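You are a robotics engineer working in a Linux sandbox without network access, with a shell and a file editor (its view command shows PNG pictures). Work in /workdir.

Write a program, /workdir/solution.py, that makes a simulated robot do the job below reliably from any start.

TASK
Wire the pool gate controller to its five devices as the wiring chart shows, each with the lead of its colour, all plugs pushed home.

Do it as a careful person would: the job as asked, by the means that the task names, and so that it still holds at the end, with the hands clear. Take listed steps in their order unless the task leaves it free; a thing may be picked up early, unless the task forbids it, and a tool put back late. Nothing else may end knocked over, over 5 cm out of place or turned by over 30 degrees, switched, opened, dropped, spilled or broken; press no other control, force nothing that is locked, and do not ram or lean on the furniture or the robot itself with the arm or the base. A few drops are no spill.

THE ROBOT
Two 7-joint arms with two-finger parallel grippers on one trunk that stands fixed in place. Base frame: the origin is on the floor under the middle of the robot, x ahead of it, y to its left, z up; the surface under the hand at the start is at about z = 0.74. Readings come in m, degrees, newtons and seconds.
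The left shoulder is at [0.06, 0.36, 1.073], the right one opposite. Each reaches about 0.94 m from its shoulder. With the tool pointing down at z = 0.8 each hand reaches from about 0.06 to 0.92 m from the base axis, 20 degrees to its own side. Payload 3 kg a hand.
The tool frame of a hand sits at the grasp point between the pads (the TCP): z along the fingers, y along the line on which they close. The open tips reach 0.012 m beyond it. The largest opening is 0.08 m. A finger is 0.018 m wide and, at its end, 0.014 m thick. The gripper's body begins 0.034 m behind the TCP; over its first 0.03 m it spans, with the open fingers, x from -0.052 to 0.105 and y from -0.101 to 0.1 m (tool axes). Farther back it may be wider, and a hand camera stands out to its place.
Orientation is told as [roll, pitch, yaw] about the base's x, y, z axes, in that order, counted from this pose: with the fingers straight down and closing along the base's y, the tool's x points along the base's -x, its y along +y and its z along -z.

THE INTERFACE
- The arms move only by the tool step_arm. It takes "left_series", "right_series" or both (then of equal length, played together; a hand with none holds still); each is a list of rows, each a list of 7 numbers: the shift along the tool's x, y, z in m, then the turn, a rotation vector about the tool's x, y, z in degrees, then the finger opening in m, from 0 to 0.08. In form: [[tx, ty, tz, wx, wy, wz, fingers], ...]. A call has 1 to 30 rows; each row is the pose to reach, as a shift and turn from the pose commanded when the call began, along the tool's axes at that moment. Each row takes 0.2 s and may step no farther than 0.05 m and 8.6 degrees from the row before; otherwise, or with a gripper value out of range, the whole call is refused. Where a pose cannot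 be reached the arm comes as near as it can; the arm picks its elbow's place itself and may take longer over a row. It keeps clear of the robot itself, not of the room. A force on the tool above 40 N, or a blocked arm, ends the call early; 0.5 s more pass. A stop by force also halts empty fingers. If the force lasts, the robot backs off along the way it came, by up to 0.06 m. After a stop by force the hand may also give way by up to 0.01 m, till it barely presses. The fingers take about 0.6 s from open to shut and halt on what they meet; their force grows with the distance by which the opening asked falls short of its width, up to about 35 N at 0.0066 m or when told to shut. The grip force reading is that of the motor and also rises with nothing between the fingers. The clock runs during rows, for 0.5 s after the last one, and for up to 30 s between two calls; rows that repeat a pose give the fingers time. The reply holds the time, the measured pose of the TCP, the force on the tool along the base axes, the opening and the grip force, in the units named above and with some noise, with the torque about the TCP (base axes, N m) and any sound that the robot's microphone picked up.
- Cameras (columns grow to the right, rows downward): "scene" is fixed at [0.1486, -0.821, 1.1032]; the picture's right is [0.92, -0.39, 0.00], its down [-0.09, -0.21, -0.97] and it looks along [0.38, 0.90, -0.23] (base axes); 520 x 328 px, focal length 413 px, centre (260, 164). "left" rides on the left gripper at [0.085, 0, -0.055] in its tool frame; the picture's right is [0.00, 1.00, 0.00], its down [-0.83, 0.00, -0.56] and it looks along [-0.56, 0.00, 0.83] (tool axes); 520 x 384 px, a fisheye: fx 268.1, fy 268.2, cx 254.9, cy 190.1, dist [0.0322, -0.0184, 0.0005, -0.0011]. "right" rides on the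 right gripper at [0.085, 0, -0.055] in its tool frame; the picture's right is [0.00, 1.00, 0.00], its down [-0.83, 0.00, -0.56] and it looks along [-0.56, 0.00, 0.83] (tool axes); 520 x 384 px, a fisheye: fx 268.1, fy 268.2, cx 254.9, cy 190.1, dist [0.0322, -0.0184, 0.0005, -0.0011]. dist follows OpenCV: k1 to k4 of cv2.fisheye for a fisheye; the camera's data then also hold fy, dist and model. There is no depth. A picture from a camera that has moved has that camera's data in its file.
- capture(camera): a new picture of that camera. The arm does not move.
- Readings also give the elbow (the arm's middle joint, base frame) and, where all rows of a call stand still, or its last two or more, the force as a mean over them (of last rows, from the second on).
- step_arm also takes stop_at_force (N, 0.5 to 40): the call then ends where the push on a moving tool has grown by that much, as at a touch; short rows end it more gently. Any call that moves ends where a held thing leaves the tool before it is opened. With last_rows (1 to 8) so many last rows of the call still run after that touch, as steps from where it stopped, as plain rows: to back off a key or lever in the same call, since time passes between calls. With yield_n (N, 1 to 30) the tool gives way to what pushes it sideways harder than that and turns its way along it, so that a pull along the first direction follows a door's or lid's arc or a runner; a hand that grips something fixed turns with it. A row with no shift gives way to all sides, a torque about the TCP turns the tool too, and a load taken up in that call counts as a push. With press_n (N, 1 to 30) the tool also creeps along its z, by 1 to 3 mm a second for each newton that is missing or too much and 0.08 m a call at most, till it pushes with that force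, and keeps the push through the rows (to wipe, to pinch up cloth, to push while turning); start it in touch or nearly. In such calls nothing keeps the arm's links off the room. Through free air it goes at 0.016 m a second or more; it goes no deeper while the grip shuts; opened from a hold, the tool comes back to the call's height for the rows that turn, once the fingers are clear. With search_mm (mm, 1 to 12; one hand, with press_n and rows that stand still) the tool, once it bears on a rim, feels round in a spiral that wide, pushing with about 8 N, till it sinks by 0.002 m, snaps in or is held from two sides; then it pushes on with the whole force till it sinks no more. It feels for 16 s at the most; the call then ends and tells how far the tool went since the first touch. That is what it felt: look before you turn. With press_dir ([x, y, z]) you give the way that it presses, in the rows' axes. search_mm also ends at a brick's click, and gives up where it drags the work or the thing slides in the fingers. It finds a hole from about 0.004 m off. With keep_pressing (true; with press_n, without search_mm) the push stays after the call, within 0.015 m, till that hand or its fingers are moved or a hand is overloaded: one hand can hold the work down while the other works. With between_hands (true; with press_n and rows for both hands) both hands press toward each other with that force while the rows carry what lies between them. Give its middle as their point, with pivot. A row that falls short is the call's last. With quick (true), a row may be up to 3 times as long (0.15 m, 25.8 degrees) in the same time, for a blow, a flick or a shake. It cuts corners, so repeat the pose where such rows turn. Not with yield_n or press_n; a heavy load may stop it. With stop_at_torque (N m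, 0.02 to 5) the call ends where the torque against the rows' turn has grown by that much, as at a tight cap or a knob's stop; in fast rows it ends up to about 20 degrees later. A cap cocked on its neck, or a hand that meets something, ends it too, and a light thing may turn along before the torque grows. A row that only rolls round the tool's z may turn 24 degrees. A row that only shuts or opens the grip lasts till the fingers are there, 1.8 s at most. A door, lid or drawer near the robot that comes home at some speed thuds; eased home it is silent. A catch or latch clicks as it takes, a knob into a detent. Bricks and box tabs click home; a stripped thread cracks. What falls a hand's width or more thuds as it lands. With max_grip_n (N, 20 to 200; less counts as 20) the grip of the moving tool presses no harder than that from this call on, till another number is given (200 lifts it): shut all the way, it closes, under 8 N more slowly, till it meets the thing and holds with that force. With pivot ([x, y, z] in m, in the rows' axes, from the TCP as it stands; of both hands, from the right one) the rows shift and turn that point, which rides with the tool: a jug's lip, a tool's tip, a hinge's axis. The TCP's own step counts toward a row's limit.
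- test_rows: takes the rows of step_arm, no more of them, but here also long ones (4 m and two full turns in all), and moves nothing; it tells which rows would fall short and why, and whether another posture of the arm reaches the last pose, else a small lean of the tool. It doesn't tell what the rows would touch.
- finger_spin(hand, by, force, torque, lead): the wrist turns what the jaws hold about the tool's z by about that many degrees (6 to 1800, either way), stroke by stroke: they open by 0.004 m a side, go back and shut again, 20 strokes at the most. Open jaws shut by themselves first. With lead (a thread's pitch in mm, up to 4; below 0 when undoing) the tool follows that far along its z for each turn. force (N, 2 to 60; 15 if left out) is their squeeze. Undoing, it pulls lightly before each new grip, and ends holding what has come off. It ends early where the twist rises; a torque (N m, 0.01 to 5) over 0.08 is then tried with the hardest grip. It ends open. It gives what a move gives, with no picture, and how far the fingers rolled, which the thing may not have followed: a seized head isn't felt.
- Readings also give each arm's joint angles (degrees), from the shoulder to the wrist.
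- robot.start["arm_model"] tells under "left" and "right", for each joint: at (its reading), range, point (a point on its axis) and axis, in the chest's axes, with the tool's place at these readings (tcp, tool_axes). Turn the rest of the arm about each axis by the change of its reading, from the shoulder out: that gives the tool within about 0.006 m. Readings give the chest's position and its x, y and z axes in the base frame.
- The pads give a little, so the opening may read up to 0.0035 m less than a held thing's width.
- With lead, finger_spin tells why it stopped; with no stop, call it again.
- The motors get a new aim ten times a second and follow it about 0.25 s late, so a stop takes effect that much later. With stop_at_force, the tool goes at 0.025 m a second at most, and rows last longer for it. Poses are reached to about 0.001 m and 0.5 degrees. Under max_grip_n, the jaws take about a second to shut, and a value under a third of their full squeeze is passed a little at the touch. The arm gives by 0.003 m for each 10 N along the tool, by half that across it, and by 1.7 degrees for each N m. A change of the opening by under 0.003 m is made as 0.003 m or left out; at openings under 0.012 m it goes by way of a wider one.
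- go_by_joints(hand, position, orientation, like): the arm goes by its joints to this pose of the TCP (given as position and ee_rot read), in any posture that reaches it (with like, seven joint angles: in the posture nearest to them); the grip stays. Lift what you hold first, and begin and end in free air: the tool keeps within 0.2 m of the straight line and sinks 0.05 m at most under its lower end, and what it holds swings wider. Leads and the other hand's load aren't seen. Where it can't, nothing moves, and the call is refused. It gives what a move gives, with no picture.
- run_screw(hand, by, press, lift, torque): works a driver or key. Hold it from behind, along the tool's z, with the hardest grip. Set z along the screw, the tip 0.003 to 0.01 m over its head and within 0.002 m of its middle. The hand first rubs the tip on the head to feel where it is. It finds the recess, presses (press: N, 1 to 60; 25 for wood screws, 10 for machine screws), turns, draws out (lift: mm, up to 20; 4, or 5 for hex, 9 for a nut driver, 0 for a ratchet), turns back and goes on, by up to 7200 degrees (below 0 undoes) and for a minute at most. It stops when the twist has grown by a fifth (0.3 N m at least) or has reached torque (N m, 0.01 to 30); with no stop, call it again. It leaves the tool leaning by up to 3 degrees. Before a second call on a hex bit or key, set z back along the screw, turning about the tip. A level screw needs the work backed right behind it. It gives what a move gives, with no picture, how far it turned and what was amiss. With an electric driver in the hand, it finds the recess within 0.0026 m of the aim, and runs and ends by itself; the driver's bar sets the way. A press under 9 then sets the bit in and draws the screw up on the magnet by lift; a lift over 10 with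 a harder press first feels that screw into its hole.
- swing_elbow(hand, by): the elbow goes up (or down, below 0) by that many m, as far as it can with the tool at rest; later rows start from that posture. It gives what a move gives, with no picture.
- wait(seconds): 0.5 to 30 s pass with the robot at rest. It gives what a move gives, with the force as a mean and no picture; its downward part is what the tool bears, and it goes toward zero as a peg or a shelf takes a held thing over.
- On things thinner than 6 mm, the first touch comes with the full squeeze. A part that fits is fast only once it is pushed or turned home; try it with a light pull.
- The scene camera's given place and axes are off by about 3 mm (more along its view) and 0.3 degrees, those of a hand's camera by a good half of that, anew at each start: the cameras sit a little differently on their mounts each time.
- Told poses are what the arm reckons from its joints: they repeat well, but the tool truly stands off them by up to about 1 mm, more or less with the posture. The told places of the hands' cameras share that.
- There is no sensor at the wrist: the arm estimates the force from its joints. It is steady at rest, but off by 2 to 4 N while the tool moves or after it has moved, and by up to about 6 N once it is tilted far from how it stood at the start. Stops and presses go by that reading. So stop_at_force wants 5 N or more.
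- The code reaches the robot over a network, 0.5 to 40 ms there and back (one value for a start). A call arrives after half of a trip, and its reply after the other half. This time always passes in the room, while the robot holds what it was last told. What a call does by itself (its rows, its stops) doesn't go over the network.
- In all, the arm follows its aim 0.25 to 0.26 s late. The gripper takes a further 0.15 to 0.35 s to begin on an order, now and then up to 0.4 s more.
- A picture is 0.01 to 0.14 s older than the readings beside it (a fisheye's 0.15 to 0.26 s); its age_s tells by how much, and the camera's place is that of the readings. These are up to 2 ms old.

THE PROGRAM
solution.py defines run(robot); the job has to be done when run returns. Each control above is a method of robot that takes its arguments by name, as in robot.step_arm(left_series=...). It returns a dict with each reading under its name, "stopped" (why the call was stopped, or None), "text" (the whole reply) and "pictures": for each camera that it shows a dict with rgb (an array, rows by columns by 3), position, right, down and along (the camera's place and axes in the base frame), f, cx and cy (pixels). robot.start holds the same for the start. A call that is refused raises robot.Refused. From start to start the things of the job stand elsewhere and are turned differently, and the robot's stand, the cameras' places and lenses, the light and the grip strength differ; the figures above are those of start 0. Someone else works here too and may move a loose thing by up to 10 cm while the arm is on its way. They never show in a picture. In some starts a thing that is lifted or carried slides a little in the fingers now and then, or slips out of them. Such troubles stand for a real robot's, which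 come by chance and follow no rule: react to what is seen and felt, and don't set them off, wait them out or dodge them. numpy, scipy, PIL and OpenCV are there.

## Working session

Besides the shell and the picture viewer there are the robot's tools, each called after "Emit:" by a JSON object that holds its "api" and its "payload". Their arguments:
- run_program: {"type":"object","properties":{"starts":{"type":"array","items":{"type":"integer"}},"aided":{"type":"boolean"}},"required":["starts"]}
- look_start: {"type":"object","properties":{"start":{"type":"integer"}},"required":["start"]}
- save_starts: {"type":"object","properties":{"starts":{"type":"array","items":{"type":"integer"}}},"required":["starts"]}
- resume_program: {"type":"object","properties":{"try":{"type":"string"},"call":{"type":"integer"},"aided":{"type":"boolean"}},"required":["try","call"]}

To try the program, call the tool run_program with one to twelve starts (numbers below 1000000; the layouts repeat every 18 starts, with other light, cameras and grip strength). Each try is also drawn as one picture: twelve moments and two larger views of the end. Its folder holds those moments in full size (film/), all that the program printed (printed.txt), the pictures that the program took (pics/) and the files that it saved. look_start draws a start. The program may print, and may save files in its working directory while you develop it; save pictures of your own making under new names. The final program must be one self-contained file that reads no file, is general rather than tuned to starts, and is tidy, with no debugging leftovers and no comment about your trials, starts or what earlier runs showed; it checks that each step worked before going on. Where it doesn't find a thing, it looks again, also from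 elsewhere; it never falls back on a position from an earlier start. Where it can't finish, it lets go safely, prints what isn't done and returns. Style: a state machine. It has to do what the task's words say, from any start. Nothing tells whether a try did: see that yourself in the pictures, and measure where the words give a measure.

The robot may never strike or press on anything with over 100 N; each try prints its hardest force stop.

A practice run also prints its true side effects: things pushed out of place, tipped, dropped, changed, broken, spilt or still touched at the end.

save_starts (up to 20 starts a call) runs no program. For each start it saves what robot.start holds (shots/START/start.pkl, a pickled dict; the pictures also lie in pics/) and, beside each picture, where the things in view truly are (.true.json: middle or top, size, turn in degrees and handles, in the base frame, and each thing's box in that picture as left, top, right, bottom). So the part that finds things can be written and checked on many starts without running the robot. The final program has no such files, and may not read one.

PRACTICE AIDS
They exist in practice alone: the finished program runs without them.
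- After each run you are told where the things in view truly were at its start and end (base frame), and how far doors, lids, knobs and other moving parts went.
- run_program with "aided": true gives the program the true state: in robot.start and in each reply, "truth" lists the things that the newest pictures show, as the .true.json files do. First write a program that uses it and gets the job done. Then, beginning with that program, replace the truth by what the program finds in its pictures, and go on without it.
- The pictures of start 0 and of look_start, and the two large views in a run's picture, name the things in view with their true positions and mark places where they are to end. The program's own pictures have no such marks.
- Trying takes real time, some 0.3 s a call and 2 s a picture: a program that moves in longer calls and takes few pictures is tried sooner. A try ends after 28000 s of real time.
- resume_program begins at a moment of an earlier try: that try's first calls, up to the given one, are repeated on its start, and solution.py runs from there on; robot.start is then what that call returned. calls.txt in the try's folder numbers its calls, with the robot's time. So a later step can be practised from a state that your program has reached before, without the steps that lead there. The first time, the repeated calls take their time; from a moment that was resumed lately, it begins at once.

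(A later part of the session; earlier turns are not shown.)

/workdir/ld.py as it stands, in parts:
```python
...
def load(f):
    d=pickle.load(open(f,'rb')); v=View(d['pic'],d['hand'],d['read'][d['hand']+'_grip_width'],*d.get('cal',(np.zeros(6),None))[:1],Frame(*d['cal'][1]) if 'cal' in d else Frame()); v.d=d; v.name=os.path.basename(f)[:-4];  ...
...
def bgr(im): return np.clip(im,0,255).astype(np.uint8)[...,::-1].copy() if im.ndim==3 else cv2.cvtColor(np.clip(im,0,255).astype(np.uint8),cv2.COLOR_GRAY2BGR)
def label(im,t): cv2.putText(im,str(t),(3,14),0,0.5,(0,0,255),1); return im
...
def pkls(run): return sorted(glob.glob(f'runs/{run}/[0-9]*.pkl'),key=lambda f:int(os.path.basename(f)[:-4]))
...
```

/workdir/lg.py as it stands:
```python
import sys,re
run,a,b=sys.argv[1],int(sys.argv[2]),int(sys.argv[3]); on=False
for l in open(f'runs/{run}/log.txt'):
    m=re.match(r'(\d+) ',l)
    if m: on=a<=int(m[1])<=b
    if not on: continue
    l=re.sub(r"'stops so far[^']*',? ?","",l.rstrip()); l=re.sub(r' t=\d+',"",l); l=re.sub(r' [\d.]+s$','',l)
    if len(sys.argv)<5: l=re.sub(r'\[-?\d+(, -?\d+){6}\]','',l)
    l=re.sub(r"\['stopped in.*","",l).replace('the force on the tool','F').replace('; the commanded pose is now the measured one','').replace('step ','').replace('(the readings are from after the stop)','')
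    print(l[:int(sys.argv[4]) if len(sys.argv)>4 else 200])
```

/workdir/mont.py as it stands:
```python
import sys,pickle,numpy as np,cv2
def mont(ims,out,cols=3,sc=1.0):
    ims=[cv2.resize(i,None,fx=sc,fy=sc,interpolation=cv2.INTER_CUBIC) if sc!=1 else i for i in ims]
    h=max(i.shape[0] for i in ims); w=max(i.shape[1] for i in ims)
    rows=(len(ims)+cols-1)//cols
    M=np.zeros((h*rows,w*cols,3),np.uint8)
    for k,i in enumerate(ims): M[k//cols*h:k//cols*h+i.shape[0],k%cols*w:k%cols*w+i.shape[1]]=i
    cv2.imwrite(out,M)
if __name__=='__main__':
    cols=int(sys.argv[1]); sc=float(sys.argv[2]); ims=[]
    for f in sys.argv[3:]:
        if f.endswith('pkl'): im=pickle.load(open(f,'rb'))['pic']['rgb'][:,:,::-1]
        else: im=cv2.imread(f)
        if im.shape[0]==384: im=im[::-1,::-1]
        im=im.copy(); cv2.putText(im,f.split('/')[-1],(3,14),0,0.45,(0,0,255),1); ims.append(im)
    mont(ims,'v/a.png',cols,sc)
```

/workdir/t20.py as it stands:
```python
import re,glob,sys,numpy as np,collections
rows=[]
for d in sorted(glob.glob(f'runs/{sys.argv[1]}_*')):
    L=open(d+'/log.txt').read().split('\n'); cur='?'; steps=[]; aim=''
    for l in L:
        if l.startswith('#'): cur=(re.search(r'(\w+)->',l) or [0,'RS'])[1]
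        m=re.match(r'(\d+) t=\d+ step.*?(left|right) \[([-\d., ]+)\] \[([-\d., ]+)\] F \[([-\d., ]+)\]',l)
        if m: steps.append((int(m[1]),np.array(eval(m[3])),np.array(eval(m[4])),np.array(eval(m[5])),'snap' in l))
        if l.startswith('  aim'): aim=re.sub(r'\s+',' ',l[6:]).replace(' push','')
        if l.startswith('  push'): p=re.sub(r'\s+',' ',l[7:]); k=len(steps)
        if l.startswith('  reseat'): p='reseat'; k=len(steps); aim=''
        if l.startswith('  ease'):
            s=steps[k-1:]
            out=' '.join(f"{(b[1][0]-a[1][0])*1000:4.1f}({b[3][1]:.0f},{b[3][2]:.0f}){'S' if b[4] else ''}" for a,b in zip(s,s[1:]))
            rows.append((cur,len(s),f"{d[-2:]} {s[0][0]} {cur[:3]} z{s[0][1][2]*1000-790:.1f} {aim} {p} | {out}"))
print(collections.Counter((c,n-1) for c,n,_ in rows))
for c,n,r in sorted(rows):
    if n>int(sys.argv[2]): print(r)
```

Emit:
{"api": "run_program", "payload": {"starts": [37,45,48,49,50,52,54,55,57,63,65,71]}}

```text
start 37: the program ran to its end; ended at 1288 s after 808 calls; force stops 0; side effects: none; picture: runs/033_start37/film.png
truly, at the start (base frame, m): blue gate lead middle [0.607, 0.048, 0.743]; blue plug middle [0.602, 0.333, 0.747], turned 0.0 degrees; blue plug middle [0.608, -0.237, 0.747], turned -176.0 degrees; red gate lead middle [0.73, -0.016, 0.743]; red plug middle [0.726, 0.27, 0.747], turned 1.0 degrees; red plug middle [0.735, -0.301, 0.747], turned -179.0 degrees; green gate lead middle [0.616, -0.082, 0.744]; green plug middle [0.547, 0.189, 0.747], turned 6.0 degrees; green plug middle [0.649, -0.362, 0.747], turned -177.0 degrees; orange gate lead middle [0.659, 0.04, 0.743]; orange plug middle [0.67, 0.325, 0.747], turned -3.0 degrees; orange plug middle [0.649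, -0.246, 0.747], turned 178.0 degrees; yellow gate lead middle [0.639, 0.129, 0.744]; yellow plug middle [0.671, 0.415, 0.747], turned -13.0 degrees; yellow plug middle [0.573, -0.148, 0.747], turned 157.0 degrees
truly, at the end (base frame, m): blue gate lead middle [0.616, 0.073, 0.762]; blue plug middle [0.742, 0.215, 0.791], turned -90.0 degrees; blue plug middle [0.743, -0.089, 0.79], turned -90.0 degrees; red gate lead middle [0.614, 0.192, 0.756]; red plug middle [0.74, 0.336, 0.789], turned -91.0 degrees; red plug middle [0.74, 0.045, 0.789], turned -90.0 degrees; green gate lead middle [0.629, -0.049, 0.757]; green plug middle [0.743, 0.09, 0.79], turned -90.0 degrees; green plug middle [0.743, -0.21, 0.79], turned -90.0 degrees; orange gate lead middle [0.638, -0.112, 0.76]; orange plug middle [0.74, -0.044, 0.79], turned -63.0 degrees; orange plug middle [0.74, -0.294, 0.79], turned 40.0 degrees; yellow gate lead middle [0.636, -0.167, 0.762]; yellow plug middle [0.743, 0.0, 0.79], turned -90.0 degrees; yellow plug middle [0.743, -0.374, 0.79], turned -90.0 degrees
All ten plugs are home.
actions 24 calls 808 clock 1287.9

start 45: the program ran to its end; ended at 1513 s after 894 calls; force stops 2, the hardest at 40 N; side effects: none; picture: runs/033_start45/film.png
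truly, at the start (base frame, m): blue gate lead middle [0.609, 0.024, 0.744]; blue plug middle [0.586, 0.31, 0.747], turned -5.0 degrees; blue plug middle [0.639, -0.262, 0.747], turned -175.0 degrees; red gate lead middle [0.68, -0.075, 0.743]; red plug middle [0.646, 0.209, 0.748], turned 18.0 degrees; red plug middle [0.684, -0.36, 0.747], turned 179.0 degrees; green gate lead middle [0.529, -0.025, 0.743]; green plug middle [0.531, 0.263, 0.747], turned 0.0 degrees; green plug middle [0.527, -0.313, 0.747], turned 180.0 degrees; orange gate lead middle [0.688, 0.213, 0.743]; orange plug middle [0.735, 0.494, 0.747], turned -10.0 degrees; orange plug middle [0.668, -0.07, 0.747], turned -177.0 degrees; yellow gate lead middle [0.596, 0.11, 0.743]; yellow plug middle [0.616, 0.396, 0.747], turned -3.0 degrees; yellow plug middle [0.574, -0.176, 0.747], turned 176.0 degrees
truly, at the end (base frame, m): blue gate lead middle [0.643, 0.078, 0.767]; blue plug middle [0.742, 0.265, 0.79], turned -89.0 degrees; blue plug middle [0.742, -0.04, 0.79], turned -89.0 degrees; red gate lead middle [0.667, 0.171, 0.775]; red plug middle [0.741, 0.385, 0.79], turned 91.0 degrees; red plug middle [0.741, 0.095, 0.79], turned 90.0 degrees; green gate lead middle [0.622, -0.023, 0.756]; green plug middle [0.743, 0.14, 0.79], turned -90.0 degrees; green plug middle [0.743, -0.16, 0.79], turned -90.0 degrees; orange gate lead middle [0.629, -0.073, 0.759]; orange plug middle [0.741, 0.005, 0.79], turned -91.0 degrees; orange plug middle [0.741, -0.245, 0.79], turned -90.0 degrees; yellow gate lead middle [0.664, -0.093, 0.771]; yellow plug middle [0.742, 0.05, 0.79], turned -90.0 degrees; yellow plug middle [0.742, -0.324, 0.79], turned -92.0 degrees
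aim: the plug has slipped out
grasp: the jaws closed on more than the lead
aim: the plug has slipped out
grasp: the jaws closed on more than the lead
grasp: the jaws closed on more than the lead
All ten plugs are home.
actions 34 calls 894 clock 1513.4

start 48: the program ran to its end; ended at 1164 s after 717 calls; force stops 0; side effects: none; picture: runs/033_start48/film.png
truly, at the start (base frame, m): blue gate lead middle [0.507, 0.016, 0.743]; blue plug middle [0.507, 0.304, 0.747], turned 0.0 degrees; blue plug middle [0.507, -0.271, 0.747], turned -180.0 degrees; red gate lead middle [0.612, -0.011, 0.743]; red plug middle [0.593, 0.275, 0.747], turned 0.0 degrees; red plug middle [0.632, -0.295, 0.747], turned -176.0 degrees; green gate lead middle [0.466, -0.066, 0.744]; green plug middle [0.447, 0.219, 0.747], turned 4.0 degrees; green plug middle [0.475, -0.353, 0.747], turned -178.0 degrees; orange gate lead middle [0.586, -0.13, 0.743]; orange plug middle [0.632, 0.149, 0.748], turned -23.0 degrees; orange plug middle [0.569, -0.416, 0.747], turned 177.0 degrees; yellow gate lead middle [0.476, 0.088, 0.744]; yellow plug middle [0.483, 0.375, 0.747], turned -2.0 degrees; yellow plug middle [0.447, -0.192, 0.748], turned 160.0 degrees
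truly, at the end (base frame, m): blue gate lead middle [0.528, 0.043, 0.759]; blue plug middle [0.642, 0.165, 0.791], turned -90.0 degrees; blue plug middle [0.642, -0.14, 0.79], turned -90.0 degrees; red gate lead middle [0.52, 0.151, 0.759]; red plug middle [0.641, 0.285, 0.79], turned -91.0 degrees; red plug middle [0.641, -0.005, 0.79], turned -90.0 degrees; green gate lead middle [0.528, -0.102, 0.759]; green plug middle [0.643, 0.04, 0.79], turned -90.0 degrees; green plug middle [0.643, -0.26, 0.79], turned -90.0 degrees; orange gate lead middle [0.53, -0.177, 0.759]; orange plug middle [0.641, -0.095, 0.79], turned -91.0 degrees; orange plug middle [0.641, -0.345, 0.79], turned -90.0 degrees; yellow gate lead middle [0.532, -0.227, 0.761]; yellow plug middle [0.642, -0.05, 0.79], turned -90.0 degrees; yellow plug middle [0.642, -0.425, 0.79], turned -90.0 degrees
carry: the plug did not come along
All ten plugs are home.
actions 21 calls 717 clock 1163.6

start 49: the program ran to its end; ended at 899 s after 546 calls; force stops 0; side effects: none; picture: runs/033_start49/film.png
truly, at the start (base frame, m): blue gate lead middle [0.649, 0.065, 0.743]; blue plug middle [0.634, 0.351, 0.747], turned 4.0 degrees; blue plug middle [0.664, -0.221, 0.747], turned -177.0 degrees; red gate lead middle [0.666, -0.021, 0.744]; red plug middle [0.625, 0.261, 0.748], turned 12.0 degrees; red plug middle [0.692, -0.304, 0.747], turned -176.0 degrees; green gate lead middle [0.467, -0.093, 0.743]; green plug middle [0.472, 0.195, 0.747], turned -1.0 degrees; green plug middle [0.464, -0.381, 0.747], turned 179.0 degrees; orange gate lead middle [0.595, -0.093, 0.743]; orange plug middle [0.655, 0.186, 0.748], turned -16.0 degrees; orange plug middle [0.538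, -0.373, 0.747], turned 168.0 degrees; yellow gate lead middle [0.501, 0.055, 0.743]; yellow plug middle [0.471, 0.341, 0.747], turned 6.0 degrees; yellow plug middle [0.531, -0.231, 0.747], turned -174.0 degrees
truly, at the end (base frame, m): blue gate lead middle [0.585, 0.089, 0.76]; blue plug middle [0.692, 0.215, 0.79], turned -90.0 degrees; blue plug middle [0.692, -0.09, 0.79], turned -90.0 degrees; red gate lead middle [0.564, 0.207, 0.76]; red plug middle [0.691, 0.335, 0.79], turned -90.0 degrees; red plug middle [0.69, 0.045, 0.791], turned -165.0 degrees; green gate lead middle [0.563, -0.068, 0.76]; green plug middle [0.693, 0.09, 0.79], turned -90.0 degrees; green plug middle [0.693, -0.21, 0.79], turned -90.0 degrees; orange gate lead middle [0.593, -0.168, 0.767]; orange plug middle [0.69, -0.044, 0.79], turned -91.0 degrees; orange plug middle [0.691, -0.295, 0.79], turned -90.0 degrees; yellow gate lead middle [0.578, -0.187, 0.758]; yellow plug middle [0.692, 0.0, 0.79], turned -90.0 degrees; yellow plug middle [0.693, -0.375, 0.79], turned -90.0 degrees
All ten plugs are home.
actions 15 calls 546 clock 899.1

start 50: the program ran to its end; ended at 1496 s after 933 calls; force stops 1, the hardest at 40 N; side effects: none; picture: runs/033_start50/film.png
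truly, at the start (base frame, m): blue gate lead middle [0.554, 0.143, 0.743]; blue plug middle [0.53, 0.429, 0.747], turned 1.0 degrees; blue plug middle [0.584, -0.143, 0.747], turned -175.0 degrees; red gate lead middle [0.522, -0.068, 0.743]; red plug middle [0.567, 0.208, 0.747], turned -22.0 degrees; red plug middle [0.503, -0.352, 0.747], turned 175.0 degrees; green gate lead middle [0.382, -0.081, 0.743]; green plug middle [0.37, 0.207, 0.747], turned 3.0 degrees; green plug middle [0.396, -0.368, 0.747], turned -177.0 degrees; orange gate lead middle [0.541, 0.032, 0.745]; orange plug middle [0.568, 0.311, 0.747], turned -12.0 degrees; orange plug middle [0.496, -0.247, 0.747], turned 172.0 degrees; yellow gate lead middle [0.398, 0.02, 0.743]; yellow plug middle [0.387, 0.307, 0.747], turned 2.0 degrees; yellow plug middle [0.407, -0.268, 0.747], turned -178.0 degrees
truly, at the end (base frame, m): blue gate lead middle [0.545, 0.117, 0.766]; blue plug middle [0.592, 0.215, 0.79], turned -90.0 degrees; blue plug middle [0.593, -0.09, 0.79], turned 90.0 degrees; red gate lead middle [0.494, 0.137, 0.759]; red plug middle [0.591, 0.335, 0.79], turned -89.0 degrees; red plug middle [0.591, 0.045, 0.79], turned -89.0 degrees; green gate lead middle [0.51, -0.014, 0.772]; green plug middle [0.593, 0.09, 0.79], turned -90.0 degrees; green plug middle [0.593, -0.21, 0.79], turned -90.0 degrees; orange gate lead middle [0.526, -0.091, 0.784]; orange plug middle [0.59, -0.045, 0.791], turned -90.0 degrees; orange plug middle [0.591, -0.294, 0.79], turned 87.0 degrees; yellow gate lead middle [0.525, -0.148, 0.776]; yellow plug middle [0.592, 0.0, 0.79], turned -90.0 degrees; yellow plug middle [0.593, -0.374, 0.79], turned -91.0 degrees
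lay: the lead did not come along
lay: the lead did not come along
All ten plugs are home.
actions 30 calls 933 clock 1495.6

start 52: the program ran to its end; ended at 1172 s after 698 calls; force stops 0; side effects: none; picture: runs/033_start52/film.png
truly, at the start (base frame, m): blue gate lead middle [0.65, 0.164, 0.743]; blue plug middle [0.617, 0.45, 0.747], turned 8.0 degrees; blue plug middle [0.706, -0.117, 0.747], turned -162.0 degrees; red gate lead middle [0.675, -0.058, 0.744]; red plug middle [0.678, 0.225, 0.747], turned -7.0 degrees; red plug middle [0.695, -0.342, 0.747], turned -177.0 degrees; green gate lead middle [0.521, 0.038, 0.743]; green plug middle [0.52, 0.326, 0.747], turned 0.0 degrees; green plug middle [0.524, -0.25, 0.747], turned -180.0 degrees; orange gate lead middle [0.736, 0.151, 0.743]; orange plug middle [0.733, 0.436, 0.747], turned 1.0 degrees; orange plug middle [0.738, -0.135, 0.747], turned -179.0 degrees; yellow gate lead middle [0.59, 0.034, 0.743]; yellow plug middle [0.576, 0.321, 0.747], turned 3.0 degrees; yellow plug middle [0.604, -0.253, 0.747], turned -177.0 degrees
truly, at the end (base frame, m): blue gate lead middle [0.674, 0.125, 0.769]; blue plug middle [0.742, 0.265, 0.79], turned -90.0 degrees; blue plug middle [0.742, -0.039, 0.79], turned -90.0 degrees; red gate lead middle [0.613, 0.246, 0.757]; red plug middle [0.741, 0.385, 0.79], turned -70.0 degrees; red plug middle [0.741, 0.095, 0.79], turned -88.0 degrees; green gate lead middle [0.618, -0.005, 0.756]; green plug middle [0.743, 0.14, 0.79], turned -90.0 degrees; green plug middle [0.743, -0.16, 0.79], turned -90.0 degrees; orange gate lead middle [0.637, -0.152, 0.762]; orange plug middle [0.74, 0.005, 0.789], turned -89.0 degrees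; orange plug middle [0.741, -0.244, 0.79], turned -91.0 degrees; yellow gate lead middle [0.634, -0.124, 0.76]; yellow plug middle [0.742, 0.05, 0.79], turned -90.0 degrees; yellow plug middle [0.743, -0.324, 0.79], turned -90.0 degrees
carry: the plug did not come along
All ten plugs are home.
actions 20 calls 698 clock 1172.1

start 54: the program ran to its end; ended at 1351 s after 785 calls; force stops 0; side effects: none; picture: runs/033_start54/film.png
truly, at the start (base frame, m): blue gate lead middle [0.571, 0.082, 0.743]; blue plug middle [0.593, 0.368, 0.747], turned -5.0 degrees; blue plug middle [0.548, -0.203, 0.748], turned 178.0 degrees; red gate lead middle [0.504, 0.004, 0.744]; red plug middle [0.542, 0.286, 0.747], turned -7.0 degrees; red plug middle [0.487, -0.28, 0.747], turned 170.0 degrees; green gate lead middle [0.377, 0.017, 0.743]; green plug middle [0.356, 0.304, 0.747], turned 4.0 degrees; green plug middle [0.399, -0.271, 0.747], turned -176.0 degrees; orange gate lead middle [0.53, 0.013, 0.743]; orange plug middle [0.455, 0.285, 0.747], turned 24.0 degrees; orange plug middle [0.567, -0.268, 0.747], turned -174.0 degrees; yellow gate lead middle [0.529, 0.202, 0.744]; yellow plug middle [0.464, 0.479, 0.747], turned 16.0 degrees; yellow plug middle [0.587, -0.074, 0.747], turned 178.0 degrees
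truly, at the end (base frame, m): blue gate lead middle [0.47, 0.14, 0.76]; blue plug middle [0.592, 0.265, 0.79], turned -90.0 degrees; blue plug middle [0.592, -0.04, 0.79], turned -90.0 degrees; red gate lead middle [0.467, 0.266, 0.764]; red plug middle [0.591, 0.095, 0.79], turned 91.0 degrees; green gate lead middle [0.464, -0.004, 0.76]; green plug middle [0.593, 0.14, 0.79], turned -90.0 degrees; green plug middle [0.593, -0.16, 0.79], turned -90.0 degrees; orange gate lead middle [0.488, -0.08, 0.765]; orange plug middle [0.591, 0.006, 0.79], turned -91.0 degrees; orange plug middle [0.591, -0.245, 0.79], turned 90.0 degrees; yellow gate lead middle [0.479, -0.14, 0.758]; yellow plug middle [0.592, 0.05, 0.79], turned -90.0 degrees; yellow plug middle [0.593, -0.325, 0.79], turned -90.0 degrees
take: no way down to the place
take: no way down to the place
take: no way over the place
All ten plugs are home.
actions 26 calls 782 clock 1350.9

start 55: the program ran to its end; ended at 954 s after 588 calls; force stops 0; side effects: none; picture: runs/033_start55/film.png
truly, at the start (base frame, m): blue gate lead middle [0.607, 0.048, 0.743]; blue plug middle [0.602, 0.333, 0.747], turned 0.0 degrees; blue plug middle [0.608, -0.237, 0.747], turned -176.0 degrees; red gate lead middle [0.73, -0.016, 0.743]; red plug middle [0.726, 0.27, 0.747], turned 1.0 degrees; red plug middle [0.735, -0.301, 0.747], turned -179.0 degrees; green gate lead middle [0.616, -0.082, 0.744]; green plug middle [0.547, 0.189, 0.747], turned 6.0 degrees; green plug middle [0.649, -0.362, 0.747], turned -177.0 degrees; orange gate lead middle [0.659, 0.04, 0.743]; orange plug middle [0.67, 0.325, 0.747], turned -3.0 degrees; orange plug middle [0.649, -0.246, 0.747], turned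 178.0 degrees; yellow gate lead middle [0.639, 0.129, 0.744]; yellow plug middle [0.671, 0.415, 0.747], turned -13.0 degrees; yellow plug middle [0.573, -0.148, 0.747], turned 157.0 degrees
truly, at the end (base frame, m): blue gate lead middle [0.621, 0.075, 0.759]; blue plug middle [0.742, 0.215, 0.79], turned -90.0 degrees; blue plug middle [0.743, -0.089, 0.79], turned -90.0 degrees; red gate lead middle [0.612, 0.18, 0.759]; red plug middle [0.741, 0.045, 0.79], turned -90.0 degrees; green gate lead middle [0.613, -0.067, 0.761]; green plug middle [0.743, 0.09, 0.79], turned -90.0 degrees; green plug middle [0.743, -0.21, 0.79], turned -90.0 degrees; orange gate lead middle [0.611, -0.154, 0.758]; orange plug middle [0.741, -0.045, 0.79], turned -90.0 degrees; orange plug middle [0.741, -0.295, 0.79], turned -90.0 degrees; yellow gate lead middle [0.626, -0.187, 0.762]; yellow plug middle [0.742, 0.0, 0.79], turned -90.0 degrees; yellow plug middle [0.743, -0.374, 0.79], turned -90.0 degrees
All ten plugs are home.
actions 17 calls 588 clock 954.3

start 57: the program ran to its end; ended at 1430 s after 791 calls; force stops 0; side effects: none; picture: runs/033_start57/film.png
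truly, at the start (base frame, m): blue gate lead middle [0.725, 0.032, 0.744]; blue plug middle [0.716, 0.317, 0.747], turned 3.0 degrees; blue plug middle [0.717, -0.252, 0.747], turned -174.0 degrees; red gate lead middle [0.665, -0.056, 0.744]; red plug middle [0.695, 0.228, 0.748], turned -5.0 degrees; red plug middle [0.636, -0.34, 0.747], turned 174.0 degrees; green gate lead middle [0.546, -0.088, 0.743]; green plug middle [0.518, 0.199, 0.747], turned 6.0 degrees; green plug middle [0.577, -0.374, 0.747], turned -174.0 degrees; orange gate lead middle [0.719, 0.104, 0.745]; orange plug middle [0.696, 0.386, 0.747], turned 3.0 degrees; orange plug middle [0.734, -0.181, 0.747], turned -179.0 degrees; yellow gate lead middle [0.679, 0.217, 0.743]; yellow plug middle [0.629, 0.5, 0.747], turned 10.0 degrees; yellow plug middle [0.743, -0.062, 0.75], turned -166.0 degrees
truly, at the end (base frame, m): blue gate lead middle [0.66, 0.052, 0.764]; blue plug middle [0.742, 0.264, 0.79], turned -86.0 degrees; blue plug middle [0.742, -0.04, 0.79], turned -89.0 degrees; red gate lead middle [0.608, 0.239, 0.764]; red plug middle [0.741, 0.385, 0.79], turned -90.0 degrees; red plug middle [0.741, 0.095, 0.79], turned -1.0 degrees; green gate lead middle [0.653, -0.026, 0.76]; green plug middle [0.743, 0.14, 0.79], turned -90.0 degrees; green plug middle [0.743, -0.16, 0.79], turned -90.0 degrees; orange gate lead middle [0.645, -0.067, 0.773]; orange plug middle [0.741, 0.005, 0.79], turned -90.0 degrees; orange plug middle [0.74, -0.244, 0.79], turned -93.0 degrees; yellow gate lead middle [0.667, -0.105, 0.779]; yellow plug middle [0.742, 0.05, 0.79], turned -90.0 degrees; yellow plug middle [0.742, -0.324, 0.79], turned 89.0 degrees
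All ten plugs are home.
actions 26 calls 791 clock 1430.5

start 63: the program ran to its end; ended at 3497 s after 2079 calls; force stops 1, the hardest at 40 N; side effects: none; picture: runs/033_start63/film.png
truly, at the start (base frame, m): blue gate lead middle [0.609, 0.024, 0.744]; blue plug middle [0.586, 0.31, 0.747], turned -5.0 degrees; blue plug middle [0.639, -0.262, 0.747], turned -175.0 degrees; red gate lead middle [0.68, -0.075, 0.743]; red plug middle [0.646, 0.209, 0.748], turned 18.0 degrees; red plug middle [0.684, -0.36, 0.747], turned 179.0 degrees; green gate lead middle [0.529, -0.025, 0.743]; green plug middle [0.531, 0.263, 0.747], turned 0.0 degrees; green plug middle [0.527, -0.313, 0.747], turned 180.0 degrees; orange gate lead middle [0.688, 0.213, 0.743]; orange plug middle [0.735, 0.494, 0.747], turned -10.0 degrees; orange plug middle [0.668, -0.07, 0.747], turned -177.0 degrees; yellow gate lead middle [0.596, 0.11, 0.743]; yellow plug middle [0.616, 0.396, 0.747], turned -3.0 degrees; yellow plug middle [0.574, -0.176, 0.747], turned 176.0 degrees
truly, at the end (base frame, m): blue gate lead middle [0.632, 0.116, 0.762]; blue plug middle [0.742, 0.265, 0.79], turned -89.0 degrees; blue plug middle [0.742, -0.04, 0.79], turned -91.0 degrees; red gate lead middle [0.637, 0.064, 0.772]; red plug middle [0.6, -0.072, 0.75], turned 82.0 degrees; red plug middle [0.741, 0.095, 0.79], turned 90.0 degrees; green gate lead middle [0.654, -0.003, 0.764]; green plug middle [0.743, 0.14, 0.79], turned -90.0 degrees; green plug middle [0.743, -0.16, 0.79], turned -90.0 degrees; orange gate lead middle [0.664, -0.043, 0.768]; orange plug middle [0.741, 0.005, 0.79], turned -90.0 degrees; orange plug middle [0.739, -0.244, 0.79], turned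 -92.0 degrees; yellow gate lead middle [0.657, -0.101, 0.757]; yellow plug middle [0.742, 0.05, 0.79], turned -90.0 degrees; yellow plug middle [0.742, -0.324, 0.79], turned -93.0 degrees
carry: the plug did not come along
carry: the plug did not come along
grasp: a finger came down on something
grasp: a finger came down on something
grasp: a finger came down on something
grasp: a finger came down on something
stretch: the plug did not come along
take: the plug is not where it seemed to be
reseat: a finger came down on something
reseat: a finger came down on something
reseat: a finger came down on something
grasp: a finger came down on something
reseat: the plug has left its socket
Not plugged in: red lead at power supply
actions 81 calls 2079 clock 3497.4

start 65: the program ran to its end; ended at 1170 s after 696 calls; force stops 0; side effects: none; picture: runs/033_start65/film.png
truly, at the start (base frame, m): blue gate lead middle [0.755, 0.175, 0.743]; blue plug middle [0.751, 0.463, 0.747], turned 1.0 degrees; blue plug middle [0.758, -0.112, 0.747], turned -179.0 degrees; red gate lead middle [0.725, 0.0, 0.743]; red plug middle [0.723, 0.286, 0.747], turned 1.0 degrees; red plug middle [0.728, -0.285, 0.747], turned -179.0 degrees; green gate lead middle [0.662, -0.013, 0.743]; green plug middle [0.676, 0.274, 0.747], turned -2.0 degrees; green plug middle [0.649, -0.301, 0.747], turned 177.0 degrees; orange gate lead middle [0.687, 0.224, 0.743]; orange plug middle [0.662, 0.508, 0.747], turned 5.0 degrees; orange plug middle [0.71, -0.061, 0.747], turned -175.0 degrees; yellow gate lead middle [0.621, 0.114, 0.743]; yellow plug middle [0.633, 0.401, 0.747], turned -3.0 degrees; yellow plug middle [0.607, -0.173, 0.747], turned 177.0 degrees
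truly, at the end (base frame, m): blue gate lead middle [0.695, 0.112, 0.773]; blue plug middle [0.792, 0.316, 0.791], turned -90.0 degrees; blue plug middle [0.792, 0.01, 0.79], turned -90.0 degrees; red gate lead middle [0.659, 0.28, 0.767]; red plug middle [0.791, 0.435, 0.79], turned -90.0 degrees; red plug middle [0.791, 0.145, 0.79], turned -90.0 degrees; green gate lead middle [0.679, 0.008, 0.762]; green plug middle [0.793, 0.19, 0.79], turned -90.0 degrees; green plug middle [0.793, -0.11, 0.79], turned -90.0 degrees; orange gate lead middle [0.668, -0.039, 0.76]; orange plug middle [0.791, 0.055, 0.79], turned -90.0 degrees; orange plug middle [0.791, -0.195, 0.79], turned -91.0 degrees; yellow gate lead middle [0.687, -0.061, 0.767]; yellow plug middle [0.792, 0.101, 0.79], turned -90.0 degrees; yellow plug middle [0.793, -0.274, 0.79], turned -91.0 degrees
All ten plugs are home.
actions 20 calls 696 clock 1169.6

start 71: the program ran to its end; ended at 976 s after 589 calls; force stops 2, the hardest at 40 N; side effects: none; picture: runs/033_start71/film.png
truly, at the start (base frame, m): blue gate lead middle [0.483, 0.046, 0.743]; blue plug middle [0.493, 0.323, 0.747], turned -24.0 degrees; blue plug middle [0.505, -0.237, 0.747], turned 180.0 degrees; red gate lead middle [0.633, 0.127, 0.743]; red plug middle [0.642, 0.413, 0.747], turned -2.0 degrees; red plug middle [0.626, -0.158, 0.747], turned 178.0 degrees; green gate lead middle [0.416, -0.012, 0.743]; green plug middle [0.425, 0.276, 0.747], turned -2.0 degrees; green plug middle [0.408, -0.3, 0.747], turned 178.0 degrees; orange gate lead middle [0.564, 0.14, 0.743]; orange plug middle [0.599, 0.423, 0.747], turned -7.0 degrees; orange plug middle [0.528, -0.144, 0.747], turned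 173.0 degrees; yellow gate lead middle [0.494, 0.197, 0.744]; yellow plug middle [0.521, 0.482, 0.747], turned -5.0 degrees; yellow plug middle [0.485, -0.088, 0.747], turned 180.0 degrees
truly, at the end (base frame, m): blue gate lead middle [0.536, 0.075, 0.761]; blue plug middle [0.642, 0.265, 0.79], turned -90.0 degrees; blue plug middle [0.642, -0.04, 0.79], turned -90.0 degrees; red gate lead middle [0.51, 0.252, 0.76]; red plug middle [0.641, 0.095, 0.79], turned -112.0 degrees; green gate lead middle [0.528, -0.03, 0.759]; green plug middle [0.643, 0.14, 0.79], turned -90.0 degrees; green plug middle [0.643, -0.16, 0.79], turned -90.0 degrees; orange gate lead middle [0.531, -0.071, 0.763]; orange plug middle [0.641, 0.005, 0.79], turned -90.0 degrees; orange plug middle [0.641, -0.245, 0.79], turned -90.0 degrees; yellow gate lead middle [0.541, -0.107, 0.764]; yellow plug middle [0.642, 0.05, 0.79], turned -90.0 degrees; yellow plug middle [0.642, -0.324, 0.79], turned -93.0 degrees
All ten plugs are home.
actions 15 calls 589 clock 975.6
```

```bash
cd /workdir; cp -r src src_033; python st.py 033_start63 | cut -c1-215 | sed -e 's/ g-\?[0-9]\.[0-9] g-\?[0-9]\.[0-9] g-\?[0-9]\.[0-9]/ ggg/g' -e 's/ c0\.[0-9]//' | head -82 | cut -c1-170
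```

```text
41#0 move l red>psu at[-108, 159] y109 l15 |51 laid [-184. 152.] 100
64#1 move r red>POWER at[-71, -390] y-89 reach71 hy-37 |74 laid [-160. -322.] -100
88#2 move l orange>STRIKE at[-19, 445] y79 reach-4 hy-93 o32 |98 laid [-111. 452.] -100
112#3 move r orange>gate at[-99, -110] y-92 hy72 g6 o35 c1.3 |123 laid [-199. -92.] 80
138#4 IN r green>exit at[-227, -362] y-90 |152 S g0.0 =1
173#5 IN r yellow>net at[-180, -225] y-94 |187 S g0.0 =2
209#6 IN l green>EXIT at[-224, 198] y86 |223 S g0.6 =3
242#7 IN l blue>card at[-168, 260] y91 |256 S g0.2 =4
276#8 move r blue>READER at[-115, -292] y-79 reach-4 hy-79 g6 |286 laid [-186. -224.] -100
300#9 IN l yellow>NETWORK at[-157, 96] y93 g6 |314 [7.5 0.8 -4.1] |P[-6.5 -0.2 0.1] |319 ease 3 S g0.9 =5
334#10 move l red>psu at[-102, 59] y177 reach-4 hy-3 |346 laid [-169. -24.] 100
359#11 IN r orange>gate at[-182, -105] y-130 g6 c1.0 |372 SNAG |372 ! carry did not come along
387#12 move l red>psu at[-199, 10] y-108 o22 |398 laid [-126. -192.] -80
412#13 IN r blue>READER at[-191, -239] y-128 |426 S g-0.4 =6
466#14 IN r orange>gate at[-157, -115] y-12 doubt red |480 [4. 0.6 3.3] |P[-2.3 0.2 -1.9] |485 ease 3 S g0.5 =7
502#15 IN l orange>STRIKE at[-126, 213] y84 o22 |516 |P[-3.7 1.1 1. ] search |521 ease 2 S g-0.5 =8
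542#16 IN l red>psu at[-77, -125] y-15 |548 replan 4.4
548#17 IN r red>POWER at[-181, -395] y-110 |565 S g0.6 =9
589#18 IN l red>psu at[-82, -122] y-16 |595 replan 4.4
595#19 IN l red>psu at[-82, -122] y-11 g6 c4.4 |606 SNAG |606 ! carry did not come along
622#20 IN l red>psu at[-97, -115] y-8 |628 replan 4.4
628#21 move r red>psu at[-98, -114] y-10 reach59 hy-8 o14 c2.5 |639 ! finger
653#22 IN l red>psu at[-98, -113] y-15 |659 replan 4.4
659#23 move r red>psu at[-99, -112] y-11 reach47 hy9 o18 c2.7 |671 ! finger
684#24 IN l red>psu at[-97, -110] y-10 |692 ! finger
704#25 IN l red>psu at[-99, -108] y-8 c1.1 |712 ! finger
725#26 IN l red>psu at[-100, -110] y-6 c1.6 |742 SNAG |742 ! stretch did not come along |757 POP in survey
757#27 move l red>psu at[-36, 67] y34 reach71 hy-46 o14 c2.5 |768 laid [-152. 130.] 80 g0.3 g1.5 gNone ggg ggg |811 inspect survey 6
824#28 RESEAT EXIT g1.5 R |837 ease 5 g0.6 =7
852#29 RESEAT READER g2.5 R |864 ease 5 g-0.4 =8
880#30 move l red>POWER at[-51, 115] y-1 reach47 hy-6 o18 |891 laid [-148. 199.] 60
904#31 IN l red>POWER at[-108, 171] y53 hy37 g6 o35 |918 |P[-13.6 5.3 1.3] search |925 |P[-11.1 5.9 1.6] search |934 laid [-184. 92.] 100 |947 POP in survey
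947#32 IN l red>POWER at[-97, 63] y-67 hy-59 o32 |952 ! take is not where it seemed to be ggg ggg g1.1 g0.7 |985 inspect survey 7
998#33 RESEAT card g7.4 |1005 ! reseat a finger came down on something ggg ggg g0.9 g0.6 |1037 inspect survey 7
1050#34 RESEAT card g7.8 |1057 ! reseat a finger came down on something ggg ggg g1.1 g0.5 |1088 inspect survey 7
1101#35 RESEAT card g5.1 |1114 ! reseat a finger came down on something ggg ggg g1.3 g0.7 |1151 inspect survey 7
1164#36 IN l red>psu at[-106, 105] y56 hy40 o35 |1178 [-0.1 0.7 8.4] |P[-11.9 -1.5 6. ] search |1185 |P[-10.2 6.5 1.6] search |1193 laid [-129. 353.] 60
1207#37 move l red>psu at[-165, 296] y149 reach-4 hy149 |1217 laid [-184. 304.] 80
1230#38 IN l red>POWER at[-147, 156] y88 hy80 o32 |1244 S g0.5 =8
1263#39 move l red>psu at[-97, 182] y128 reach-4 hy-44 o32 |1274 laid [-201. -16.] -80
1288#40 IN l red>psu at[-213, -30] y178 |1295 ! finger
1307#41 RESEAT card gNone |1318 ! reseat has left its socket gNone ggg ggg g1.2 g0.7 |1358 inspect survey 7
1371#42 RESEAT STRIKE g0.6 R |1384 ease 5 g-1.1 =8
1400#43 move l blue>card at[-48, 164] y50 reach71 hy28 o14 |1410 laid [-158. 150.] 100
1423#44 IN l blue>card at[-167, 220] y97 |1437 [-0.5 0.9 5.3] turn_over |1452 [-1.6 -0.1 1.1] turn_over |1467 [-0.3 -0.2 -0.1] turn_over |1471 laid [-141. 212.] 80
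1484#45 IN l blue>card at[-137, 221] y54 |1498 [1.7 0.7 -1.1] turn_over |1516 S g0.6 =9
1536#46 move r red>psu at[-218, -45] y-167 reach-4 hy-167 |1548 laid [-169. -144.] -80
1562#47 move r red>psu at[-168, -123] y-105 |1573 laid [-171. -112.] -80
1587#48 move r red>psu at[-171, -112] y-104 |1598 laid [-171. -112.] -80
1612#49 move r red>psu at[-170, -114] y-104 |1623 laid [-171. -112.] -80
1637#50 move r red>psu at[-171, -116] y-102 |1648 laid [-156. -152.] -80
1662#51 move r red>psu at[-156, -129] y-99 l15 |1673 laid [-171. -132.] -80
1687#52 move r red>psu at[-171, -126] y-103 |1698 laid [-171. -132.] -80
1712#53 move r red>psu at[-170, -125] y-104 |1723 laid [-171. -132.] -80
1737#54 move r red>psu at[-170, -126] y-103 |1748 laid [-171. -132.] -80
1762#55 move r red>psu at[-169, -125] y-103 |1773 laid [-156. -152.] -80
1787#56 move r red>psu at[-155, -129] y-98 l15 |1798 laid [-171. -132.] -80
1812#57 move r red>psu at[-170, -124] y-104 |1823 laid [-171. -132.] -80
1837#58 move r red>psu at[-170, -124] y-103 |1848 laid [-156. -152.] -80
1862#59 move r red>psu at[-155, -128] y-98 hy-90 o32 |1873 laid [-171. -132.] -80
1887#60 move r red>psu at[-170, -126] y-102 |1898 laid [-156. -152.] -80
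1912#61 move r red>psu at[-161, -99] y-107 reach-4 hy-99 o32 |1923 laid [-171. -92.] -80
1937#62 move r red>psu at[-173, -100] y-104 |1948 laid [-171. -112.] -80
1962#63 move r red>psu at[-171, -115] y-102 |1973 laid [-156. -152.] -80
1987#64 move r red>psu at[-155, -126] y-97 hy-89 o32 |1998 laid [-156. -152.] -80
2012#65 move r red>psu at[-155, -125] y-97 hy-89 o32 |2023 laid [-156. -152.] -80
2037#66 move r red>psu at[-155, -124] y-97 reach-4 hy-89 o32 |2048 laid [-154. -164.] -80
2062#67 move r red>psu at[-154, -123] y-97 reach-4 hy-89 o32 |2073 laid [-154. -164.] -80
```

```bash
cd /workdir && python - <<'E'
from ld import *
r='runs/033_start63/'
ims=[label(cv2.imread(r+f'plan{k:02d}.png')[:, 60:600],k) for k in (9,10,11,12,13,16,18,27)]
mont(ims,'v/a.png',2,1)
ims=[]
for c in (595,1002,1055,1111):
    f=[f for f in pkls('033_start63') if int(os.path.basename(f)[:-4])<=c+2][-1]; v=load(f); ims.append(label(bgr(v.rgb[:330,60:460]),v.name))
mont(ims,'v/b.png',4,0.85)
E
python lg.py 033_start63 1003 1005 150;  python lg.py 033_start63 733 743 130
```

```text
1003 capture left
    gap card reader 7.4
1004 left [0.7133, 0.2656, 0.8281] [-0.1, 35.0, -180.0] F [-2.4, -2.0, 0.4] w 0.0261 [-44, 53, 52, 112, -110, 30, -96]  []
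1005 left [0.7186, 0.2649, 0.8159] [0.1, 35.0, 179.9] F [0.5, -2.3, 2.4] w 0.0261 [-42, 55, 51, 110, -111, 30, -96] stopped in row 5 (left hand): F ch
! reseat a finger came down on something
733 left [0.6447, -0.0586, 0.7616] [0.4, 35.1, -171.6] F [-1.3, 0.4, 5.7] w 0.0347 [-2, 67, 50, 93, -106, 55, -72]  []
734 left [0.6444, -0.059, 0.7616] [0.5, 35.2, -171.5] F [-2.2, -0.4, 2.8] w 0.0142 [-1, 67, 50, 93, -106, 55, -72]  []
  took , -109] y-8 reach8 hy8 l35 g6 o35 c2.4 w 0.0142
735 left [0.6034, -0.0622, 0.7628] [0.2, 35.4, -171.5] F [5.9, 1.7, 3.5] w 0.0139 [-2, 64, 51, 100, -107, 58, -66]  []
736 go_b left [0.6021, -0.0624, 0.7634] [0.1, 35.3, -171.6] F [3.6, 1.2, 2.7] w 0.0139 [-3, 64, 52, 100, -108, 59, -67]  []
737 left [0.601, -0.0616, 0.8326] [0.0, 35.0, -171.7] F [0.6, 3.8, 0.5] w 0.0139 [-6, 58, 57, 104, -101, 60, -71]  []
738 left [0.6006, -0.0616, 0.8325] [0.0, 35.0, -171.7] F [0.2, 2.4, -0.4] w 0.0139 [-6, 57, 57, 104, -101, 60, -71]  []
739 left [0.6388, 0.0163, 0.8346] [0.1, 35.0, -179.9] F [-1.8, -2.5, 2.4] w 0.0139 [-18, 54, 56, 110, -106, 48, -80]  []
740 left [0.6389, 0.2352, 0.8337] [0.2, 35.0, -179.8] F [1.2, -7.2, -0.7] w 0.0139 [-45, 44, 54, 124, -116, 30, -82] stopped in ro
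741 left [0.6391, 0.2464, 0.8342] [0.2, 35.0, -179.8] F [-0.3, -10.0, -1.0] w 0.0139 [-46, 43, 53, 125, -116, 28, -82] stopped in 
742 left [0.6393, 0.1994, 0.8344] [0.1, 35.1, -179.9] F [-1.0, -1.5, -0.9] w 0.0139 [-40, 44, 53, 123, -114, 32, -80]  []
  SNAG
! stretch the plug did not come along
743 left [0.6286, 0.1993, 0.8348] [0.1, 35.0, -179.9] F [-2.7, -3.1, 1.0] w 0.0139 [-41, 43, 54, 125, -115, 33, -79]  []
```

View /workdir/v/a.png

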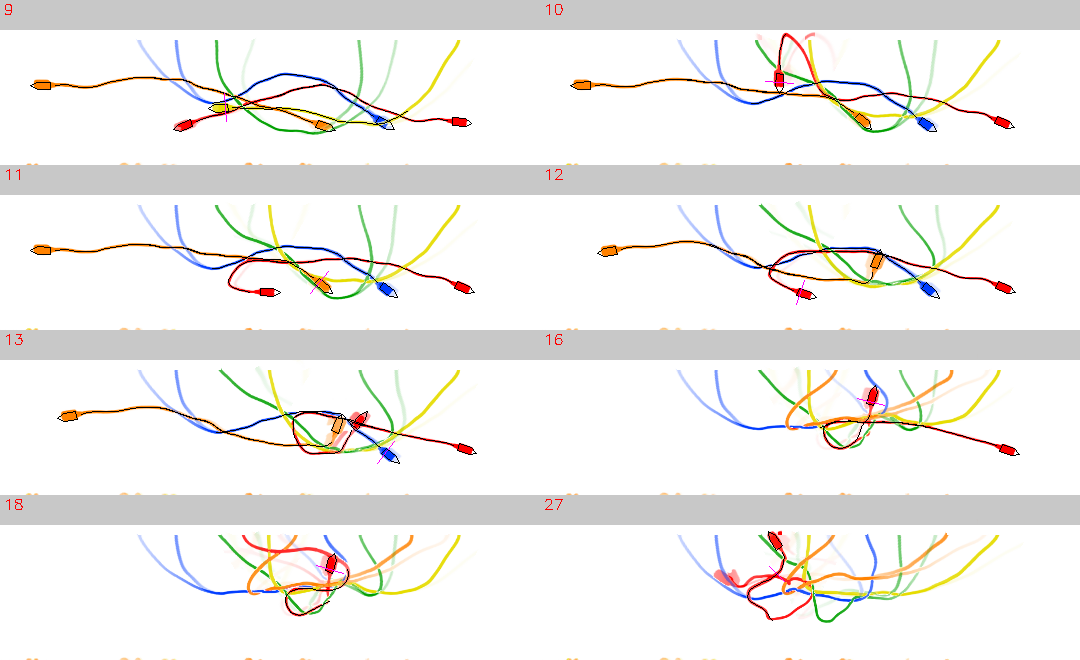

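View /workdir/v/b.png

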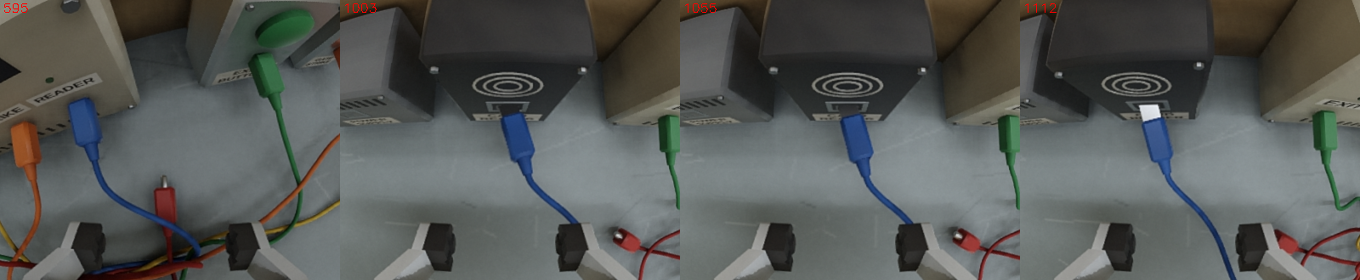

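```bash
cd /workdir && for s in 45 50 54 57; do echo == $s; python st.py 033_start$s | sed -e 's/ g-\?[0-9]\.[0-9] g-\?[0-9]\.[0-9] g-\?[0-9]\.[0-9]/ ggg/g' -e 's/ c0\.[0-9]//' | grep -v -E "^[0-9]+#[0-9]+ (rake|move.*laid \[[^]]*\] -?[0-9]+$)" | grep -v -E "[0-9] S g-?[0-9.]+ =[0-9]+$" | cut -c1-170; done; python t20.py 033 9 | head -1; python lg.py 033_start54 0 2000 170 | grep -B2 "^! take no"
```

```text
== 45
111#3 move r orange>gate at[-96, -108] y-93 hy71 g6 o35 c1.3 |115 replan 3.1
134#5 move r orange>gate at[-96, -107] y-94 hy70 g6 o35 c1.3 |138 replan 3.1
286#11 IN l yellow>NETWORK at[-167, 98] y93 g6 |300 [-10.3 1.3 0.8] withdraw |305 laid [-184. 12.] 100
318#12 IN r orange>gate at[-122, -96] y-106 hy-98 o32 |332 [5.1 0.2 -0.1] S g0.4 =4
425#15 IN r blue>READER at[-234, -251] y-110 g6 |439 ! aim has slipped out
486#17 move r yellow>NETWORK at[-135, 56] y74 reach287 hy64 o14 c2.1 |497 drew [-115. -338.]
512#18 move r yellow>NETWORK at[-154, -40] y110 reach-4 hy118 g6 o32 c1.4 |519 ! grasp the jaws closed on more than the lead
532#19 IN l yellow>NETWORK at[-158, -37] y117 hy133 g6 o35 c1.9 |549 ! aim has slipped out
626#22 IN l red>psu at[-205, 41] y36 |633 ! grasp the jaws closed on more than the lead
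645#23 IN l red>psu at[-208, 40] y35 g6 c1.3 |652 ! grasp the jaws closed on more than the lead
732#26 IN l red>psu at[-155, 71] y26 |747 None withdraw |751 laid [-141. 332.] 80
764#27 IN l red>psu at[-134, 324] y44 |778 S g-0.2 =10 ggg ggg ggg g0.4 |822 inspect survey 9
835#28 RESEAT net g0.5 R |847 ease 5 g-0.2 =10 ggg ggg ggg g-0.1 |891 inspect finish 10
== 50
246#8 IN r orange>gate at[-168, -211] y-126 g6 |250 replan 4.2
355#12 IN r orange>gate at[-156, -210] y-130 hy-138 g6 o32 |359 replan 4.2
438#15 move l orange>gate at[-132, -45] y-98 reach83 hy-48 o29 |444 replan 2.4
444#16 move l orange>gate at[-133, -46] y-98 reach83 hy-46 o29 c2.4 |455 SNAG |455 ! lay the lead did not come along
550#19 move r blue>READER at[-135, -55] y-125 l15 g6 |564 SNAG |564 ! lay the lead did not come along
579#20 move r blue>READER at[-138, -58] y-120 l15 g6 c4.6 |590 laid [-201. -44.] -100 |590 POP in lay ggg gNone ggg g0.2 |632 inspect survey 6
645#21 RESEAT EXIT g0.7 R |658 ease 5 g0.3 =7
794#26 IN r red>POWER at[-112, -93] y-49 hy-33 g6 o35 c4.8 |809 S g0.2 =10 ggg ggg ggg g0.5 |858 inspect survey 9
871#27 RESEAT STRIKE g1.0 R |884 ease 5 g-0.0 =10 ggg ggg ggg g0.6 |929 inspect finish 10
== 54
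107#3 move l blue>READER at[-68, -200] y-98 reach371 hy-13 c2.8 |119 drew [-215. 265.]
135#4 move r orange>gate at[-37, -320] y-85 reach143 hy-25 l42 o29 c1.9 w1 |145 drew [-215. -31.]
184#6 move r yellow>net at[-21, -125] y-66 reach95 hy-26 l42 c1.6 w1 |195 drew [-195. 64.]
305#9 IN l blue>card at[-239, 444] y70 |307 ! take no way down to the place
340#10 IN l yellow>NETWORK at[-123, 131] y83 g6 |354 [4.8 -0.2 4. ] |P[-9.3 -0.8 -7.8] search |361 |P[-9.9 2.1 -4.8] search |369 ease 5 g6.5 =2
623#18 IN l red>POWER at[-191, 128] y-68 |626 ! take no way down to the place
675#20 IN l red>POWER at[-195, 123] y-56 g6 |677 ! take no way over the place
716#22 IN l red>POWER at[-200, 99] y-72 g6 |734 S g0.2 =10 ggg ggg ggg g-0.0 |778 inspect finish 10
== 57
40#0 move l red>psu at[-60, 178] y87 reach143 hy37 c1.8 |51 drew [-215. -44.]
64#1 move l yellow>net at[-9, -113] y-78 reach155 hy-33 l42 c1.9 |76 drew [-215. 214.]
115#3 move l blue>card at[-42, 253] y65 reach107 hy42 c1.7 |119 replan 3.3
137#5 move l orange>STRIKE at[-58, 338] y84 reach131 hy34 o29 c2.3 |141 replan 3.8
141#6 move l blue>card at[-45, 252] y56 reach215 hy86 o14 c1.9 |155 drew [-215. -129.]
349#13 IN l blue>card at[-121, 55] y41 hy57 g6 o35 c1.4 |353 replan 5.0
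634#22 IN l red>POWER at[-257, 138] y-36 |649 [-3.4 -1.4 5.6] |P[-8. 0.3 -5.3] search |657 ease 5 gNone =9
678#23 move l red>POWER at[-40, 27] y-21 reach191 hy-59 o14 c1.8 |689 drew [-215. 284.]
703#24 move l red>POWER at[-35, 158] y-9 reach203 hy-44 o14 c1.8 |714 drew [-215. 363.]
729#25 IN l red>POWER at[-113, 220] y-43 |744 S g-0.2 =10 ggg ggg ggg g0.3 |788 inspect finish 10
Counter({('green', 2): 23, ('orange', 2): 23, ('blue', 2): 23, ('red', 2): 23, ('yellow', 2): 20, ('RS', 5): 10, ('yellow', 5): 4, ('red', 5): 2, ('RS', 2): 2, ('green', 4): 1, ('blue', 3): 1, ('blue', 5): 1, ('yellow', 3): 1, ('orange', 3): 1})
306 go_b left [0.4831, 0.4861, 0.9297] [-0.2, 35.1, -110.0] F [-1.5, 0.4, -0.1] w 0.0602 [-118, 21, 107, 151, -81, 49, -58]  
307 left [0.3773, 0.4865, 0.8397] [0.0, 35.0, -109.7] F [0.7, 0.9, -1.8] w 0.0602 [-139, 4, 120, 164, -102, 30, -33] stopped in row 4 (left hand): the arm was blocked (ar
! take no way down to the place
--
625 left [0.4102, 0.1853, 0.9303] [0.2, 35.0, 111.9] F [1.1, 1.4, -0.7] w 0.0602 [-96, 38, 95, 168, -48, 6, -205]  []
626 left [0.4096, 0.1846, 0.9073] [0.3, 35.0, 112.1] F [0.2, -0.8, -2.0] w 0.0602 [-88, 32, 88, 168, -44, -1, -208]  []
! take no way down to the place
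--
676 go_by_joints REFUSED it found no way there; nothing moved
677 left [0.4129, 0.2067, 0.9315] [11.4, 30.3, 158.5] F [0.8, -0.1, -0.9] w 0.0602 [-120, 16, 121, 169, -60, -9, -144] stopped in row 15 (left hand): the arm was blocked 
! take no way over the place
```

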